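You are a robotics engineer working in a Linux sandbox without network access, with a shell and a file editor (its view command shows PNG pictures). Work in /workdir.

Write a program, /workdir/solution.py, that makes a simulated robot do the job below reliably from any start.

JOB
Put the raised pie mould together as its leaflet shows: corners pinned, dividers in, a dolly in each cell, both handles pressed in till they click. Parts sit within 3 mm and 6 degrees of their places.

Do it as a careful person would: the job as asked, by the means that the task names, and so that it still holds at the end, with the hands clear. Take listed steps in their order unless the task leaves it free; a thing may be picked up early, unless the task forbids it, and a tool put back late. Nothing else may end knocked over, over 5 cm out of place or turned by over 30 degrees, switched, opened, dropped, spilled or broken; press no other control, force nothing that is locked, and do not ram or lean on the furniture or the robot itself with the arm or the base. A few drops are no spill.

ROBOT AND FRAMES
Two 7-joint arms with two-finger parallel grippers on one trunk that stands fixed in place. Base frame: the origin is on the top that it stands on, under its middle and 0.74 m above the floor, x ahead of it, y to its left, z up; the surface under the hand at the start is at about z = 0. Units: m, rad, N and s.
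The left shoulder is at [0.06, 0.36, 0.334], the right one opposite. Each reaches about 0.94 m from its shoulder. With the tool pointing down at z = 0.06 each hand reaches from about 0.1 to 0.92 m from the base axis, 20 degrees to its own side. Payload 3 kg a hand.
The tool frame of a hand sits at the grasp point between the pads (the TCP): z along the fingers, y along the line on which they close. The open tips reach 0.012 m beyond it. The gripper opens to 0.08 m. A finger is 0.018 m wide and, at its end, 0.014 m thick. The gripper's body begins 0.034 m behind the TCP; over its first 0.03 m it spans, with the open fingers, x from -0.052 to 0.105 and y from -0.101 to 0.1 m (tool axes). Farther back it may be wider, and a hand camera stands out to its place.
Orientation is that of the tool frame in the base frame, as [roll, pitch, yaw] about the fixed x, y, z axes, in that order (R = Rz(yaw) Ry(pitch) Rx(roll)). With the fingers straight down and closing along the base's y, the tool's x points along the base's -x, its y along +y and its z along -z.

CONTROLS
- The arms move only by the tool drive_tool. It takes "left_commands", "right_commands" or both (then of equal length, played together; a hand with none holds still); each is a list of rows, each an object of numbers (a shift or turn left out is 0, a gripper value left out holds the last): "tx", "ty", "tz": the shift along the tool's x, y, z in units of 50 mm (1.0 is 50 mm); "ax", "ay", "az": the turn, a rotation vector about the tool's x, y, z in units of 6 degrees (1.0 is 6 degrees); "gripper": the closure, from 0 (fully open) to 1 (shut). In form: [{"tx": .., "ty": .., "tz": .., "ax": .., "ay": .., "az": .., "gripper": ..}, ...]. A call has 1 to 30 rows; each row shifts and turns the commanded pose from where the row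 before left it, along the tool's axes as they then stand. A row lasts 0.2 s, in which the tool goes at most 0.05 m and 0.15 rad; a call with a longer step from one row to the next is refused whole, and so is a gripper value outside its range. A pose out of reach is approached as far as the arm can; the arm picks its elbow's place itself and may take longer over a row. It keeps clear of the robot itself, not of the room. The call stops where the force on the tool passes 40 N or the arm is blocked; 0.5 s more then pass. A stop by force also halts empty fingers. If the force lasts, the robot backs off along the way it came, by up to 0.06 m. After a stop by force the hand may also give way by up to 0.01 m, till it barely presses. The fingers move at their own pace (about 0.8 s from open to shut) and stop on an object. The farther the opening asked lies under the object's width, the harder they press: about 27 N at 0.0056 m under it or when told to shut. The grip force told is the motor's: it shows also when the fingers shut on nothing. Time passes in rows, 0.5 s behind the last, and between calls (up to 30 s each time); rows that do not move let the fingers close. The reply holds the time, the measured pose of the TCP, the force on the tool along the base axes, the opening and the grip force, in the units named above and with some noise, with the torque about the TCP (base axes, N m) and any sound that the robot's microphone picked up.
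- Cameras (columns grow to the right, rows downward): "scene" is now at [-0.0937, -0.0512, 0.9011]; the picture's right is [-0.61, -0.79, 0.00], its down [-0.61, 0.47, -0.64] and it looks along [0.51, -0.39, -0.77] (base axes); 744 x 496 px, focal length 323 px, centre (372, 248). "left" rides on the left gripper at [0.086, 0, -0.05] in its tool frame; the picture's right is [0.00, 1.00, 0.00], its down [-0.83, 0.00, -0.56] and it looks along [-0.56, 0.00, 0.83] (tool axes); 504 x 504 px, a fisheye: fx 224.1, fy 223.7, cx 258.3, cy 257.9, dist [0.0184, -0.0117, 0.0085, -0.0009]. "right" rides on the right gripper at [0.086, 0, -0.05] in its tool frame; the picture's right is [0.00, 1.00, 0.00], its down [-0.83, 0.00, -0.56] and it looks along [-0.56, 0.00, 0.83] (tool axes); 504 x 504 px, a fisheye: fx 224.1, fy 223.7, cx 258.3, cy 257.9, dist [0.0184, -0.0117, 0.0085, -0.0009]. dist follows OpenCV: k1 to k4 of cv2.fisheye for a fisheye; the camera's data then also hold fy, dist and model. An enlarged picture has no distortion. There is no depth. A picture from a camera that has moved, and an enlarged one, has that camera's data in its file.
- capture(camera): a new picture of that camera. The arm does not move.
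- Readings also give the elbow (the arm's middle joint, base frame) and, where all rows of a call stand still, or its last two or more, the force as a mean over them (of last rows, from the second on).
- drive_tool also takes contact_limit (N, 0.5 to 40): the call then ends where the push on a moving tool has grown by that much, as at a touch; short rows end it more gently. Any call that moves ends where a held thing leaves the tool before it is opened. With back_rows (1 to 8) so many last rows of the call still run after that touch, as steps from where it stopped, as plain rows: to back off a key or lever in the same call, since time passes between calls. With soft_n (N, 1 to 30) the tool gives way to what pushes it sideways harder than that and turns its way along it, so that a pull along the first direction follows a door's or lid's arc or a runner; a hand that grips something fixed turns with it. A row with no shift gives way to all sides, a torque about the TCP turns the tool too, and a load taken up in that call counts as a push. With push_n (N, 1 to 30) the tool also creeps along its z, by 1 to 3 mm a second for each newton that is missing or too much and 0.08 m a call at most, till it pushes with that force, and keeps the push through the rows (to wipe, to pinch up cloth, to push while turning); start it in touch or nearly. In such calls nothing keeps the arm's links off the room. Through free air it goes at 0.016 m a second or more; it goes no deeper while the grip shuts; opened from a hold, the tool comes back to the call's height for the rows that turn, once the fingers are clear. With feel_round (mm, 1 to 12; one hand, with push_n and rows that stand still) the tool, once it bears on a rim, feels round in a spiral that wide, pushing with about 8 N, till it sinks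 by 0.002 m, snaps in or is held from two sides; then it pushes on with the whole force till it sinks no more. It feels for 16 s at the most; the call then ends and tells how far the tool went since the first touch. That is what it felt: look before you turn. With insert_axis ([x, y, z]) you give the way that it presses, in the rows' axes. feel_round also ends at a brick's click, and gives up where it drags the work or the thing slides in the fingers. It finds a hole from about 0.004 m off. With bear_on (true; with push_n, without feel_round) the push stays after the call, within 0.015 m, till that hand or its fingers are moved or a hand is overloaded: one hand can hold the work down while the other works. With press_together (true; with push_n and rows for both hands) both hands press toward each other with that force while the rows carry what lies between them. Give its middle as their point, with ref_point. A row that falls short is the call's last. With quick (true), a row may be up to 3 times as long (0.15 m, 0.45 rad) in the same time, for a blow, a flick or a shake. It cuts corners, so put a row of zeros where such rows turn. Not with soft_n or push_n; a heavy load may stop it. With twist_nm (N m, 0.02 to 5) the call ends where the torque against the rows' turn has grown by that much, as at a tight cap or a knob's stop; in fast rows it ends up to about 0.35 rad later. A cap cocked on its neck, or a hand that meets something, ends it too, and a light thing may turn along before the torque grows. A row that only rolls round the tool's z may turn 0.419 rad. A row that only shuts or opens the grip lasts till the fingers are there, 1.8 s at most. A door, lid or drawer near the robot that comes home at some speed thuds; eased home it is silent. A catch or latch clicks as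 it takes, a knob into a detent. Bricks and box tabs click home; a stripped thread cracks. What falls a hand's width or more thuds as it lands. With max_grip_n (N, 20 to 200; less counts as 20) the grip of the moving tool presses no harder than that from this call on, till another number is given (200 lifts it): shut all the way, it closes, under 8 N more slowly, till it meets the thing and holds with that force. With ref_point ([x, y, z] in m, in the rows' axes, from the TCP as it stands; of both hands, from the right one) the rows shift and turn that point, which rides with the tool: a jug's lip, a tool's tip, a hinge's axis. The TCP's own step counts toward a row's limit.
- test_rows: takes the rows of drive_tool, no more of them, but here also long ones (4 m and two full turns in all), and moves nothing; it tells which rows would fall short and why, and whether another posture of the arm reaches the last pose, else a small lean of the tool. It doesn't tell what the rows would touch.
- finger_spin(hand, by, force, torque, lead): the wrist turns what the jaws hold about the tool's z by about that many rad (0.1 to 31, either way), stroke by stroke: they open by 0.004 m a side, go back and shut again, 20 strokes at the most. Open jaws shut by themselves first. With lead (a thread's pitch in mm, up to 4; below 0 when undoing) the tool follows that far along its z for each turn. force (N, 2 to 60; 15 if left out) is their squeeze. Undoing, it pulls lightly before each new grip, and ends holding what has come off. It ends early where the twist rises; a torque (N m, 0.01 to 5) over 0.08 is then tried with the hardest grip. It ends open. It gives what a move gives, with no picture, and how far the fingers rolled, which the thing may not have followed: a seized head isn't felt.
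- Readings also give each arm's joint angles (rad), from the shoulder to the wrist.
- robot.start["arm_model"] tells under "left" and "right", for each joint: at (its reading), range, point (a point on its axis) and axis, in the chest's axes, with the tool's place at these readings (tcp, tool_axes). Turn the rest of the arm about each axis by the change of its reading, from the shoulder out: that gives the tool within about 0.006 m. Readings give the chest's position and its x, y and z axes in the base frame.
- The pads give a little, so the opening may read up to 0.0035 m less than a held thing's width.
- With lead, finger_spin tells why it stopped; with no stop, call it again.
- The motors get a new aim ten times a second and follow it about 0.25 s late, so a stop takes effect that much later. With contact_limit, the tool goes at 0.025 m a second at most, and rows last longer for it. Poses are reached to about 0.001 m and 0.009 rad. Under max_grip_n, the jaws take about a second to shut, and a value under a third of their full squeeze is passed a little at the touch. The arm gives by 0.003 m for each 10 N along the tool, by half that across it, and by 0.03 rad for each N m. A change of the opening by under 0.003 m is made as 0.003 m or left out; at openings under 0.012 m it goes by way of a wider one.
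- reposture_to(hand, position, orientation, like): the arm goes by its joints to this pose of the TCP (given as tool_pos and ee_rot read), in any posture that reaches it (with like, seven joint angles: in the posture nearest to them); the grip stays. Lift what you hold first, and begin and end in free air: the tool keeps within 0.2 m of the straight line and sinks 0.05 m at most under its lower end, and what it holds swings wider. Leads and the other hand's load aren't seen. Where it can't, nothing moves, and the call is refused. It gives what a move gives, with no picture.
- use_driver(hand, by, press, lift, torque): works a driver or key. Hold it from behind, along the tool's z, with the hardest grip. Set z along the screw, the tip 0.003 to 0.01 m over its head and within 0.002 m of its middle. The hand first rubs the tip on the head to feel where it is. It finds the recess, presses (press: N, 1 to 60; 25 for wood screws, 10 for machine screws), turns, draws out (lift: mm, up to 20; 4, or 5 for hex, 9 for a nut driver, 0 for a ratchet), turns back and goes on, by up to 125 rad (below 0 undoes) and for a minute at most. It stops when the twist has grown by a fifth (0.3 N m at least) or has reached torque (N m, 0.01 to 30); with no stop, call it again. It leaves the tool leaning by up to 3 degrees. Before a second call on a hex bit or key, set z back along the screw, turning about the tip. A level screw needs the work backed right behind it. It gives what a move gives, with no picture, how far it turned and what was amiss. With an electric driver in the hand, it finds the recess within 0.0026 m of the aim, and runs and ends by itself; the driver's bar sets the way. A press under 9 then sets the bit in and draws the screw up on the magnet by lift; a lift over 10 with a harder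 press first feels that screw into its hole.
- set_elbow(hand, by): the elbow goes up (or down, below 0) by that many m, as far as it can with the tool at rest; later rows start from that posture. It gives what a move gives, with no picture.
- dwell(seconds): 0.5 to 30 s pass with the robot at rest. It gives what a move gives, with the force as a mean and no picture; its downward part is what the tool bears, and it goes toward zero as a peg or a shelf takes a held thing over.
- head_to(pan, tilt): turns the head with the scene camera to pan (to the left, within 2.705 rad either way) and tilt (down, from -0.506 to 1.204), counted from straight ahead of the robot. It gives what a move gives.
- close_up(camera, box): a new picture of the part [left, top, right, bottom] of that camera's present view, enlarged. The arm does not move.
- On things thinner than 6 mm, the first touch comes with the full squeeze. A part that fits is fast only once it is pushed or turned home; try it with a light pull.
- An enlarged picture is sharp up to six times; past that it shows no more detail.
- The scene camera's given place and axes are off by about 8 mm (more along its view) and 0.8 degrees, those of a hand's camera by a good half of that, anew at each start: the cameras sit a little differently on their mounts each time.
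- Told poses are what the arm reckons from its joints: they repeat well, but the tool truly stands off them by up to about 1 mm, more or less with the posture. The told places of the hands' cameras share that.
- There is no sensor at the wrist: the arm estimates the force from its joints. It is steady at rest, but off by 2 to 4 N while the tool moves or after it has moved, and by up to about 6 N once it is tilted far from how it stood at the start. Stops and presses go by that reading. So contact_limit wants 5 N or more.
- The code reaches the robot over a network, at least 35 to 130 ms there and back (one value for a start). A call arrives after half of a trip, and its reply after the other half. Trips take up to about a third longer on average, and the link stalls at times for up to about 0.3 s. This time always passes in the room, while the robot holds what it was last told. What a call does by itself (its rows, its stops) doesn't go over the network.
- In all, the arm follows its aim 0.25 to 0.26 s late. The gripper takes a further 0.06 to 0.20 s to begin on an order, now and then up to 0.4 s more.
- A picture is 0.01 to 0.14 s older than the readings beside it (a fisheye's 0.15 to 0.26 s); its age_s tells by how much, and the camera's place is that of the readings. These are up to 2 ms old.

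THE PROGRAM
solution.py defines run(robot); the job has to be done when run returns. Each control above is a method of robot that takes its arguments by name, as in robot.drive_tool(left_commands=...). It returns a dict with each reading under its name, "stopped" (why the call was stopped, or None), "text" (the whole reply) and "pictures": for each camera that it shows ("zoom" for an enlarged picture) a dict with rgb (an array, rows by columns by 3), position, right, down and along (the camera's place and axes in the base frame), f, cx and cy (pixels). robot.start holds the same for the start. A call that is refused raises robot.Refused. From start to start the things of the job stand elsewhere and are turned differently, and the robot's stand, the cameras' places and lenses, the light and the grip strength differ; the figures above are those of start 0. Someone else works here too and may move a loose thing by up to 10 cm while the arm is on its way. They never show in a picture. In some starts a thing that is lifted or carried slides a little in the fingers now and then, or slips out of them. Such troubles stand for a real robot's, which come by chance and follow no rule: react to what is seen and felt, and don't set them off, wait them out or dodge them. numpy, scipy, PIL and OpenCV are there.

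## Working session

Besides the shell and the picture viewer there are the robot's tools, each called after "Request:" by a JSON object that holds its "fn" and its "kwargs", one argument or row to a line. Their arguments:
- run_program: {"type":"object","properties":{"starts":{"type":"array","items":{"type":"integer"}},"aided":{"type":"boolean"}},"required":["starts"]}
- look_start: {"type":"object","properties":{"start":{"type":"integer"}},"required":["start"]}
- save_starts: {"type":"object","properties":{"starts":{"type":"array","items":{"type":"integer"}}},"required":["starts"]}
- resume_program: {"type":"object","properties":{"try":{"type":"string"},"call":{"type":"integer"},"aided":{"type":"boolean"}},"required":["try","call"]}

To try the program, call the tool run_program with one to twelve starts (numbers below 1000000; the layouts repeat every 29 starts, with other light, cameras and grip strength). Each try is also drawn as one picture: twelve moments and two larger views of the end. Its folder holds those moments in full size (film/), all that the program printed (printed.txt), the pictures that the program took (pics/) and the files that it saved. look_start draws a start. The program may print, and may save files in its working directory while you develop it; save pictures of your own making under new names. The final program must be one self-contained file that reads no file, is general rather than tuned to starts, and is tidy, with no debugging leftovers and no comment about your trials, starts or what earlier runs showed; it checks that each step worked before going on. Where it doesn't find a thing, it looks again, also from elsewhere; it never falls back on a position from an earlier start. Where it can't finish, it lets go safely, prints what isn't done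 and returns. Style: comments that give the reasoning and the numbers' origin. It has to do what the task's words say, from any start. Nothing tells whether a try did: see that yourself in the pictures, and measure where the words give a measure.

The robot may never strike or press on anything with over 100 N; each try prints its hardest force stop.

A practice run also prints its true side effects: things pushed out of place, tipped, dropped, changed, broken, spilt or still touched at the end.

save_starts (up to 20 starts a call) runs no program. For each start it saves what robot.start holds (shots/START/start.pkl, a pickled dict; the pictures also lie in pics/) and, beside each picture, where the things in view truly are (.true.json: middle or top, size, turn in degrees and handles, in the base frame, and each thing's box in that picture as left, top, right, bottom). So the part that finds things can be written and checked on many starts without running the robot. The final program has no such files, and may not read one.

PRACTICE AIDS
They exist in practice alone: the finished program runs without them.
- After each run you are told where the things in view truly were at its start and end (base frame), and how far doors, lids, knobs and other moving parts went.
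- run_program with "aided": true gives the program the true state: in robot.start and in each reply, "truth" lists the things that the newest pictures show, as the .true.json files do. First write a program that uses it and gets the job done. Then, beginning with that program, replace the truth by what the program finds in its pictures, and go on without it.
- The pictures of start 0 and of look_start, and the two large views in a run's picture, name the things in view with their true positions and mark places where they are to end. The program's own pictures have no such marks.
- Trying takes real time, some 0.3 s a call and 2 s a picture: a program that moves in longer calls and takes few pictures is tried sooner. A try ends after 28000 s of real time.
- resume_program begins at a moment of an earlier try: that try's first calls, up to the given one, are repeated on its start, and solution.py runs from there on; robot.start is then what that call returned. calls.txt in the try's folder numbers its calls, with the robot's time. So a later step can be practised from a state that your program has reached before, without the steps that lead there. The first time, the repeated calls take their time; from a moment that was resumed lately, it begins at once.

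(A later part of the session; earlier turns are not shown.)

Request:
{"fn": "run_program", "kwargs": {
  "starts": [128,129,132,134,135,136,139,130]
}}

```text
start 128: the program ran to its end; ended at 2217 s after 1029 calls; force stops 0; side effects: none; picture: runs/039_start128/film.png
truly, at the start (base frame, m): mould base middle [0.148, -0.677, 0.007], turned 118.0 degrees; long mould wall middle [0.346, -0.211, 0.044], turned -93.0 degrees; short mould wall middle [0.29, -0.152, 0.044], turned -93.0 degrees; copper divider middle [0.23, -0.149, 0.048], turned -93.0 degrees; long mould wall middle [0.406, -0.215, 0.044], turned -93.0 degrees; short mould wall middle [0.283, -0.264, 0.044], turned -93.0 degrees; copper divider middle [0.224, -0.261, 0.048], turned -93.0 degrees; corner pin middle [0.39, -0.731, 0.048], turned -91.0 degrees; corner pin middle [0.388, -0.774, 0.048], turned -91.0 degrees; corner pin middle [0.436, -0.731, 0.048], turned -91.0 degrees; corner pin middle [0.435, -0.774, 0.048], turned -91.0 degrees; pie dolly middle [0.259, -0.456, 0.045], turned 167.0 degrees; pie dolly middle [0.326, -0.545, 0.045], turned 99.0 degrees; pie dolly middle [0.398, -0.636, 0.045], turned -147.0 degrees; mould handle middle [0.345, -0.71, 0.043], turned -1.0 degrees; mould handle middle [0.344, -0.792, 0.043], turned -1.0 degrees
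truly, at the end (base frame, m): mould base middle [0.148, -0.68, 0.007], turned 140.0 degrees; long mould wall middle [0.127, -0.706, 0.04], turned 140.0 degrees; short mould wall middle [0.218, -0.738, 0.04], turned -129.0 degrees; copper divider middle [0.171, -0.699, 0.053], turned 50.0 degrees; long mould wall middle [0.17, -0.655, 0.04], turned -40.0 degrees; short mould wall middle [0.079, -0.623, 0.04], turned -129.0 degrees; copper divider middle [0.123, -0.668, 0.089], turned 69.0 degrees; corner pin middle [0.197, -0.763, 0.049], turned -77.0 degrees; corner pin middle [0.058, -0.649, 0.049], turned 118.0 degrees; corner pin middle [0.239, -0.712, 0.049], turned -128.0 degrees; corner pin middle [0.1, -0.597, 0.049], turned -176.0 degrees; pie dolly middle [0.259, -0.456, 0.045], turned 167.0 degrees; pie dolly middle [0.326, -0.545, 0.045], turned 99.0 degrees; pie dolly middle [0.398, -0.636, 0.045], turned -147.0 degrees; mould handle middle [0.346, -0.71, 0.043], turned -1.0 degrees; mould handle middle [0.344, -0.792, 0.043], turned -1.0 degrees
Looking again, because the pin has slipped out of the fingers.
Looking again, because the divider has slipped out of the fingers.
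Looking again, because the divider is not to be seen.
Looking again, because the divider is not to be seen.
Looking again, because the divider is not to be seen.
Looking again, because the divider is not to be seen.
Looking again, because the divider is not to be seen.
Looking again, because the divider is not to be seen.
Looking again, because the divider is not to be seen.
Not finished, because the divider is not to be seen. Not in place: 1 x divider, 3 x dolly, 2 x handle.

start 129: the program ran to its end; ended at 2553 s after 1122 calls; force stops 0; side effects: none; picture: runs/039_start129/film.png
truly, at the start (base frame, m): mould base middle [0.318, -0.467, 0.007], turned -9.0 degrees; long mould wall middle [0.323, -0.184, 0.044], turned -87.0 degrees; short mould wall middle [0.26, -0.132, 0.044], turned -87.0 degrees; copper divider middle [0.2, -0.135, 0.048], turned -87.0 degrees; long mould wall middle [0.383, -0.181, 0.044], turned -87.0 degrees; short mould wall middle [0.266, -0.244, 0.044], turned -87.0 degrees; copper divider middle [0.206, -0.247, 0.048], turned -87.0 degrees; corner pin middle [0.32, -0.668, 0.048], turned -126.0 degrees; corner pin middle [0.294, -0.702, 0.048], turned -126.0 degrees; corner pin middle [0.358, -0.694, 0.048], turned -126.0 degrees; corner pin middle [0.331, -0.729, 0.048], turned -126.0 degrees; pie dolly middle [0.163, -0.612, 0.045], turned 56.0 degrees; pie dolly middle [0.134, -0.749, 0.045], turned 114.0 degrees; pie dolly middle [0.506, -0.765, 0.045], turned 19.0 degrees; mould handle middle [0.295, -0.626, 0.043], turned -36.0 degrees; mould handle middle [0.247, -0.692, 0.043], turned -36.0 degrees
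truly, at the end (base frame, m): mould base middle [0.322, -0.527, 0.007], turned -9.0 degrees; long mould wall middle [0.327, -0.495, 0.04], turned -9.0 degrees; short mould wall middle [0.411, -0.541, 0.04], turned -99.0 degrees; copper divider middle [0.488, -0.614, 0.022], turned 105.0 degrees; long mould wall middle [0.317, -0.558, 0.04], turned 171.0 degrees; short mould wall middle [0.233, -0.512, 0.04], turned 80.0 degrees; copper divider middle [0.206, -0.247, 0.048], turned -87.0 degrees; corner pin middle [0.416, -0.51, 0.049], turned -26.0 degrees; corner pin middle [0.227, -0.544, 0.049], turned -166.0 degrees; corner pin middle [0.406, -0.573, 0.049], turned -121.0 degrees; corner pin middle [0.238, -0.481, 0.049], turned -143.0 degrees; pie dolly middle [0.163, -0.612, 0.045], turned 56.0 degrees; pie dolly middle [0.134, -0.749, 0.045], turned 114.0 degrees; pie dolly middle [0.506, -0.765, 0.045], turned 19.0 degrees; mould handle middle [0.295, -0.625, 0.043], turned -36.0 degrees; mould handle middle [0.247, -0.692, 0.043], turned -36.0 degrees
Looking again, because the pin has slipped out of the fingers.
Looking again, because the divider has slipped out of the fingers.
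Looking again, because the divider is not to be seen.
Looking again, because the divider is not to be seen.
Looking again, because the divider is not to be seen.
Looking again, because the divider is not to be seen.
Looking again, because the divider is not to be seen.
Looking again, because the divider is not to be seen.
Looking again, because the divider is not to be seen.
Not finished, because the divider is not to be seen. Not in place: 2 x divider, 3 x dolly, 2 x handle.

start 132: the program ran to its end; ended at 2742 s after 1294 calls; force stops 0; side effects: none; picture: runs/039_start132/film.png
truly, at the start (base frame, m): mould base middle [0.35, -0.507, 0.007], turned -100.0 degrees; long mould wall middle [0.328, -0.232, 0.044], turned -95.0 degrees; short mould wall middle [0.273, -0.171, 0.044], turned -95.0 degrees; copper divider middle [0.214, -0.165, 0.048], turned -95.0 degrees; long mould wall middle [0.388, -0.238, 0.044], turned -95.0 degrees; short mould wall middle [0.263, -0.282, 0.044], turned -95.0 degrees; copper divider middle [0.203, -0.277, 0.048], turned -95.0 degrees; corner pin middle [0.397, -0.739, 0.048], turned -110.0 degrees; corner pin middle [0.381, -0.779, 0.048], turned -110.0 degrees; corner pin middle [0.441, -0.754, 0.048], turned -110.0 degrees; corner pin middle [0.424, -0.795, 0.048], turned -110.0 degrees; pie dolly middle [0.155, -0.585, 0.045], turned 146.0 degrees; pie dolly middle [0.051, -0.735, 0.045], turned 131.0 degrees; pie dolly middle [0.188, -0.458, 0.045], turned -39.0 degrees; mould handle middle [0.362, -0.705, 0.043], turned -20.0 degrees; mould handle middle [0.333, -0.782, 0.043], turned -20.0 degrees
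truly, at the end (base frame, m): mould base middle [0.363, -0.508, 0.007], turned -106.0 degrees; long mould wall middle [0.395, -0.517, 0.04], turned -106.0 degrees; short mould wall middle [0.339, -0.595, 0.04], turned 164.0 degrees; copper divider middle [0.355, -0.536, 0.053], turned 164.0 degrees; long mould wall middle [0.331, -0.499, 0.04], turned 74.0 degrees; short mould wall middle [0.388, -0.421, 0.04], turned 164.0 degrees; copper divider middle [0.379, -0.483, 0.091], turned -15.0 degrees; corner pin middle [0.371, -0.604, 0.049], turned -144.0 degrees; corner pin middle [0.307, -0.586, 0.049], turned 112.0 degrees; corner pin middle [0.419, -0.43, 0.049], turned -156.0 degrees; corner pin middle [0.356, -0.413, 0.049], turned 143.0 degrees; pie dolly middle [0.155, -0.585, 0.045], turned 146.0 degrees; pie dolly middle [0.051, -0.735, 0.045], turned 131.0 degrees; pie dolly middle [0.188, -0.458, 0.045], turned -39.0 degrees; mould handle middle [0.361, -0.704, 0.043], turned -21.0 degrees; mould handle middle [0.333, -0.781, 0.043], turned -20.0 degrees
Looking again, because the pin has slipped out of the fingers.
Looking again, because the divider has slipped out of the fingers.
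Looking again, because the arm does not take the posture that was planned.
Looking again, because the divider does not sit in its place.
Looking again, because the divider is not to be seen.
Looking again, because the divider is not to be seen.
Looking again, because the divider is not to be seen.
Looking again, because the divider is not to be seen.
Looking again, because the divider is not to be seen.
Looking again, because the divider is not to be seen.
Looking again, because the divider is not to be seen.
Not finished, because the divider is not to be seen. Not in place: 1 x divider, 3 x dolly, 2 x handle.

start 134: the program ran to its end; ended at 1181 s after 681 calls; force stops 0; side effects: none; picture: runs/039_start134/film.png
truly, at the start (base frame, m): mould base middle [0.353, -0.497, 0.007], turned -179.0 degrees; long mould wall middle [0.259, -0.141, 0.044], turned -121.0 degrees; short mould wall middle [0.236, -0.063, 0.044], turned -121.0 degrees; copper divider middle [0.184, -0.032, 0.048], turned -121.0 degrees; long mould wall middle [0.31, -0.172, 0.044], turned -121.0 degrees; short mould wall middle [0.179, -0.159, 0.044], turned -121.0 degrees; copper divider middle [0.127, -0.129, 0.048], turned -121.0 degrees; corner pin middle [0.434, -0.656, 0.048], turned -101.0 degrees; corner pin middle [0.424, -0.699, 0.048], turned -101.0 degrees; corner pin middle [0.479, -0.664, 0.048], turned -101.0 degrees; corner pin middle [0.47, -0.707, 0.048], turned -101.0 degrees; pie dolly middle [0.141, -0.486, 0.045], turned 12.0 degrees; pie dolly middle [0.312, -0.333, 0.045], turned 36.0 degrees; mould handle middle [0.393, -0.629, 0.043], turned -11.0 degrees; mould handle middle [0.378, -0.709, 0.043], turned -11.0 degrees; pie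 mould leaflet middle [0.618, -0.356, 0.133], turned -89.0 degrees
truly, at the end (base frame, m): mould base middle [0.366, -0.496, 0.007], turned -179.0 degrees; long mould wall middle [0.366, -0.528, 0.04], turned -179.0 degrees; short mould wall middle [0.456, -0.495, 0.04], turned 91.0 degrees; copper divider middle [0.395, -0.497, 0.053], turned 91.0 degrees; long mould wall middle [0.365, -0.465, 0.04], turned 1.0 degrees; short mould wall middle [0.275, -0.498, 0.04], turned 91.0 degrees; copper divider middle [0.337, -0.497, 0.053], turned 91.0 degrees; corner pin middle [0.456, -0.527, 0.049], turned -41.0 degrees; corner pin middle [0.276, -0.529, 0.049], turned 71.0 degrees; corner pin middle [0.455, -0.463, 0.049], turned -92.0 degrees; corner pin middle [0.274, -0.466, 0.049], turned -164.0 degrees; pie dolly middle [0.366, -0.497, 0.059], turned 91.0 degrees; pie dolly middle [0.424, -0.495, 0.059], turned -89.0 degrees; pie dolly middle [0.306, -0.499, 0.059], turned 1.0 degrees; mould handle middle [0.486, -0.494, 0.025], turned 1.0 degrees; mould handle middle [0.246, -0.498, 0.025], turned 1.0 degrees
Looking again, because the pin has slipped out of the fingers.
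Looking again, because the divider has slipped out of the fingers.
Looking again, because the dolly has slipped out of the fingers.
Looking again, because the handle has slipped out of the fingers.
The mould is together: every part is in its place and both handles have clicked.

start 135: the program ran to its end; ended at 1451 s after 747 calls; force stops 0; side effects: none; picture: runs/039_start135/film.png
truly, at the start (base frame, m): mould base middle [0.304, -0.428, 0.007], turned -10.0 degrees; long mould wall middle [0.292, -0.186, 0.044], turned -97.0 degrees; short mould wall middle [0.239, -0.123, 0.044], turned -97.0 degrees; copper divider middle [0.179, -0.116, 0.048], turned -97.0 degrees; long mould wall middle [0.351, -0.194, 0.044], turned -97.0 degrees; short mould wall middle [0.225, -0.234, 0.044], turned -97.0 degrees; copper divider middle [0.166, -0.227, 0.048], turned -97.0 degrees; corner pin middle [0.368, -0.593, 0.048], turned -79.0 degrees; corner pin middle [0.375, -0.636, 0.048], turned -79.0 degrees; corner pin middle [0.414, -0.584, 0.048], turned -79.0 degrees; corner pin middle [0.421, -0.627, 0.048], turned -79.0 degrees; pie dolly middle [0.598, -0.654, 0.045], turned -90.0 degrees; pie dolly middle [0.121, -0.519, 0.045], turned 91.0 degrees; mould handle middle [0.32, -0.582, 0.043], turned 11.0 degrees; mould handle middle [0.336, -0.662, 0.043], turned 11.0 degrees; pin block middle [0.374, -0.614, 0.016], turned -79.0 degrees
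truly, at the end (base frame, m): mould base middle [0.342, -0.478, 0.007], turned 8.0 degrees; long mould wall middle [0.347, -0.51, 0.04], turned -172.0 degrees; short mould wall middle [0.431, -0.467, 0.04], turned -82.0 degrees; copper divider middle [0.179, -0.116, 0.048], turned -97.0 degrees; long mould wall middle [0.338, -0.447, 0.04], turned 8.0 degrees; short mould wall middle [0.252, -0.491, 0.04], turned 98.0 degrees; copper divider middle [0.165, -0.227, 0.048], turned -97.0 degrees; corner pin middle [0.368, -0.593, 0.048], turned -79.0 degrees; corner pin middle [0.375, -0.636, 0.048], turned -79.0 degrees; corner pin middle [0.498, -0.504, 0.005], turned -172.0 degrees; corner pin middle [0.421, -0.627, 0.048], turned -79.0 degrees; pie dolly middle [0.076, -0.588, 0.045], turned 19.0 degrees; pie dolly middle [0.598, -0.654, 0.045], turned -90.0 degrees; pie dolly middle [0.121, -0.519, 0.045], turned 91.0 degrees; mould handle middle [0.32, -0.582, 0.043], turned 11.0 degrees; mould handle middle [0.336, -0.662, 0.043], turned 11.0 degrees
Looking again, because the pin has slipped out of the fingers.
Looking again, because the pin lies where the hand has no grip on it.
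Looking again, because the pin lies where the hand has no grip on it.
Looking again, because the pin lies where the hand has no grip on it.
Looking again, because the pin lies where the hand has no grip on it.
Looking again, because the pin lies where the hand has no grip on it.
Looking again, because the pin lies where the hand has no grip on it.
Looking again, because the pin lies where the hand has no grip on it.
Looking again, because the pin lies where the hand has no grip on it.
Not finished, because the pin lies where the hand has no grip on it. Not in place: 4 x pin, 2 x divider, 3 x dolly, 2 x handle.

start 136: the program ran to its end; ended at 1426 s after 796 calls; force stops 1, the hardest at 86 N; side effects: none; picture: runs/039_start136/film.png
truly, at the start (base frame, m): mould base middle [0.226, -0.31, 0.007], turned 93.0 degrees; long mould wall middle [0.413, -0.025, 0.044], turned -100.0 degrees; short mould wall middle [0.364, 0.041, 0.044], turned -100.0 degrees; copper divider middle [0.305, 0.051, 0.048], turned -100.0 degrees; long mould wall middle [0.472, -0.036, 0.044], turned -100.0 degrees; short mould wall middle [0.344, -0.07, 0.044], turned -100.0 degrees; copper divider middle [0.285, -0.059, 0.048], turned -100.0 degrees; corner pin middle [0.422, -0.555, 0.048], turned -103.0 degrees; corner pin middle [0.411, -0.597, 0.048], turned -103.0 degrees; corner pin middle [0.467, -0.565, 0.048], turned -103.0 degrees; corner pin middle [0.456, -0.607, 0.048], turned -103.0 degrees; pie dolly middle [0.382, -0.439, 0.045], turned -119.0 degrees; pie dolly middle [0.243, -0.528, 0.045], turned -130.0 degrees; pie dolly middle [0.391, -0.304, 0.045], turned -122.0 degrees; mould handle middle [0.383, -0.526, 0.043], turned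 -13.0 degrees; mould handle middle [0.364, -0.606, 0.043], turned -13.0 degrees
truly, at the end (base frame, m): mould base middle [0.295, -0.263, 0.007], turned 93.0 degrees; long mould wall middle [0.328, -0.262, 0.04], turned -87.0 degrees; short mould wall middle [0.291, -0.173, 0.04], turned -178.0 degrees; copper divider middle [0.293, -0.235, 0.055], turned 180.0 degrees; long mould wall middle [0.261, -0.264, 0.04], turned 93.0 degrees; short mould wall middle [0.299, -0.353, 0.04], turned -178.0 degrees; copper divider middle [0.295, -0.292, 0.053], turned -177.0 degrees; corner pin middle [0.324, -0.172, 0.049], turned -138.0 degrees; corner pin middle [0.332, -0.352, 0.049], turned 161.0 degrees; corner pin middle [0.257, -0.174, 0.049], turned -107.0 degrees; corner pin middle [0.266, -0.354, 0.049], turned -135.0 degrees; pie dolly middle [0.295, -0.265, 0.059], turned -87.0 degrees; pie dolly middle [0.296, -0.32, 0.059], turned -177.0 degrees; pie dolly middle [0.293, -0.206, 0.059], turned -87.0 degrees; mould handle middle [0.289, -0.143, 0.025], turned 93.0 degrees; mould handle middle [0.301, -0.383, 0.025], turned -87.0 degrees
Looking again, because the short wall does not sit in its place.
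Looking again, because the pin has slipped out of the fingers.
Looking again, because the hand has no way to get at the pin.
Looking again, because the divider has slipped out of the fingers.
Looking again, because the dolly is not where it was.
Looking again, because the dolly has slipped out of the fingers.
Looking again, because the handle has slipped out of the fingers.
Looking again, because the fingers met something at the handle.
Looking again, because the arm was stopped on its way.
The mould is together: every part is in its place and both handles have clicked.

start 139: the program ran to its end; ended at 1194 s after 692 calls; force stops 0; side effects: none; picture: runs/039_start139/film.png
truly, at the start (base frame, m): mould base middle [0.354, -0.098, 0.007], turned 7.0 degrees; long mould wall middle [0.323, 0.09, 0.044], turned -88.0 degrees; short mould wall middle [0.26, 0.144, 0.044], turned -88.0 degrees; copper divider middle [0.2, 0.141, 0.048], turned -88.0 degrees; long mould wall middle [0.383, 0.093, 0.044], turned -88.0 degrees; short mould wall middle [0.265, 0.032, 0.044], turned -88.0 degrees; copper divider middle [0.205, 0.029, 0.048], turned -88.0 degrees; corner pin middle [0.344, -0.451, 0.048], turned -81.0 degrees; corner pin middle [0.35, -0.494, 0.048], turned -81.0 degrees; corner pin middle [0.39, -0.443, 0.048], turned -81.0 degrees; corner pin middle [0.395, -0.486, 0.048], turned -81.0 degrees; pie dolly middle [0.152, -0.212, 0.045], turned -2.0 degrees; pie dolly middle [0.296, -0.282, 0.045], turned -178.0 degrees; pie dolly middle [0.144, -0.509, 0.045], turned 146.0 degrees; mould handle middle [0.297, -0.438, 0.043], turned 9.0 degrees; mould handle middle [0.309, -0.519, 0.043], turned 9.0 degrees
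truly, at the end (base frame, m): mould base middle [0.311, -0.105, 0.007], turned 6.0 degrees; long mould wall middle [0.315, -0.137, 0.04], turned -174.0 degrees; short mould wall middle [0.401, -0.096, 0.04], turned -84.0 degrees; copper divider middle [0.341, -0.102, 0.053], turned 96.0 degrees; long mould wall middle [0.308, -0.073, 0.04], turned 6.0 degrees; short mould wall middle [0.222, -0.115, 0.04], turned -84.0 degrees; copper divider middle [0.283, -0.109, 0.053], turned -84.0 degrees; corner pin middle [0.405, -0.127, 0.049], turned -16.0 degrees; corner pin middle [0.225, -0.146, 0.049], turned -84.0 degrees; corner pin middle [0.398, -0.064, 0.049], turned -43.0 degrees; corner pin middle [0.219, -0.083, 0.049], turned -15.0 degrees; pie dolly middle [0.37, -0.099, 0.059], turned -84.0 degrees; pie dolly middle [0.313, -0.104, 0.059], turned 6.0 degrees; pie dolly middle [0.252, -0.111, 0.059], turned -174.0 degrees; mould handle middle [0.431, -0.092, 0.025], turned 6.0 degrees; mould handle middle [0.192, -0.117, 0.025], turned 6.0 degrees
Looking again, because the pin has slipped out of the fingers.
Looking again, because the divider has slipped out of the fingers.
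Looking again, because the dolly is not where it was.
Looking again, because the dolly has slipped out of the fingers.
Looking again, because the handle has slipped out of the fingers.
The mould is together: every part is in its place and both handles have clicked.

start 130: the program ran to its end; ended at 2400 s after 1151 calls; force stops 0; side effects: mould divider on the floor; picture: runs/039_start130/film.png
truly, at the start (base frame, m): mould base middle [0.241, -0.177, 0.007], turned -174.0 degrees; long mould wall middle [0.394, 0.104, 0.044], turned -82.0 degrees; short mould wall middle [0.327, 0.151, 0.044], turned -82.0 degrees; copper divider middle [0.267, 0.142, 0.048], turned -82.0 degrees; long mould wall middle [0.454, 0.113, 0.044], turned -82.0 degrees; short mould wall middle [0.343, 0.04, 0.044], turned -82.0 degrees; copper divider middle [0.284, 0.031, 0.048], turned -82.0 degrees; corner pin middle [0.439, -0.403, 0.048], turned -97.0 degrees; corner pin middle [0.433, -0.446, 0.048], turned -97.0 degrees; corner pin middle [0.485, -0.408, 0.048], turned -97.0 degrees; corner pin middle [0.479, -0.451, 0.048], turned -97.0 degrees; pie dolly middle [0.444, -0.546, 0.045], turned -127.0 degrees; pie dolly middle [0.281, -0.368, 0.045], turned -146.0 degrees; pie dolly middle [0.252, -0.457, 0.045], turned -77.0 degrees; mould handle middle [0.397, -0.378, 0.043], turned -7.0 degrees; mould handle middle [0.387, -0.459, 0.043], turned -7.0 degrees
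truly, at the end (base frame, m): mould base middle [0.314, -0.169, 0.007], turned -174.0 degrees; long mould wall middle [0.318, -0.201, 0.04], turned -174.0 degrees; short mould wall middle [0.404, -0.159, 0.04], turned -83.0 degrees; copper divider middle [0.0, -0.14, -0.738], turned -68.0 degrees; long mould wall middle [0.311, -0.137, 0.04], turned 6.0 degrees; short mould wall middle [0.225, -0.179, 0.04], turned -83.0 degrees; copper divider middle [0.284, 0.031, 0.048], turned -82.0 degrees; corner pin middle [0.4, -0.128, 0.049], turned -18.0 degrees; corner pin middle [0.221, -0.148, 0.049], turned -19.0 degrees; corner pin middle [0.407, -0.191, 0.049], turned 67.0 degrees; corner pin middle [0.228, -0.211, 0.049], turned -59.0 degrees; pie dolly middle [0.444, -0.546, 0.045], turned -127.0 degrees; pie dolly middle [0.281, -0.368, 0.045], turned -146.0 degrees; pie dolly middle [0.252, -0.457, 0.045], turned -77.0 degrees; mould handle middle [0.397, -0.378, 0.043], turned -7.0 degrees; mould handle middle [0.387, -0.459, 0.043], turned -7.0 degrees
Looking again, because the pin has slipped out of the fingers.
Looking again, because the divider has slipped out of the fingers.
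Looking again, because the arm was stopped on its way.
Looking again, because the divider is not to be seen.
Looking again, because the divider is not to be seen.
Looking again, because the divider is not to be seen.
Looking again, because the divider is not to be seen.
Looking again, because the divider is not to be seen.
Looking again, because the divider is not to be seen.
Looking again, because the divider is not to be seen.
Not finished, because the divider is not to be seen. Not in place: 2 x divider, 3 x dolly, 2 x handle.
```

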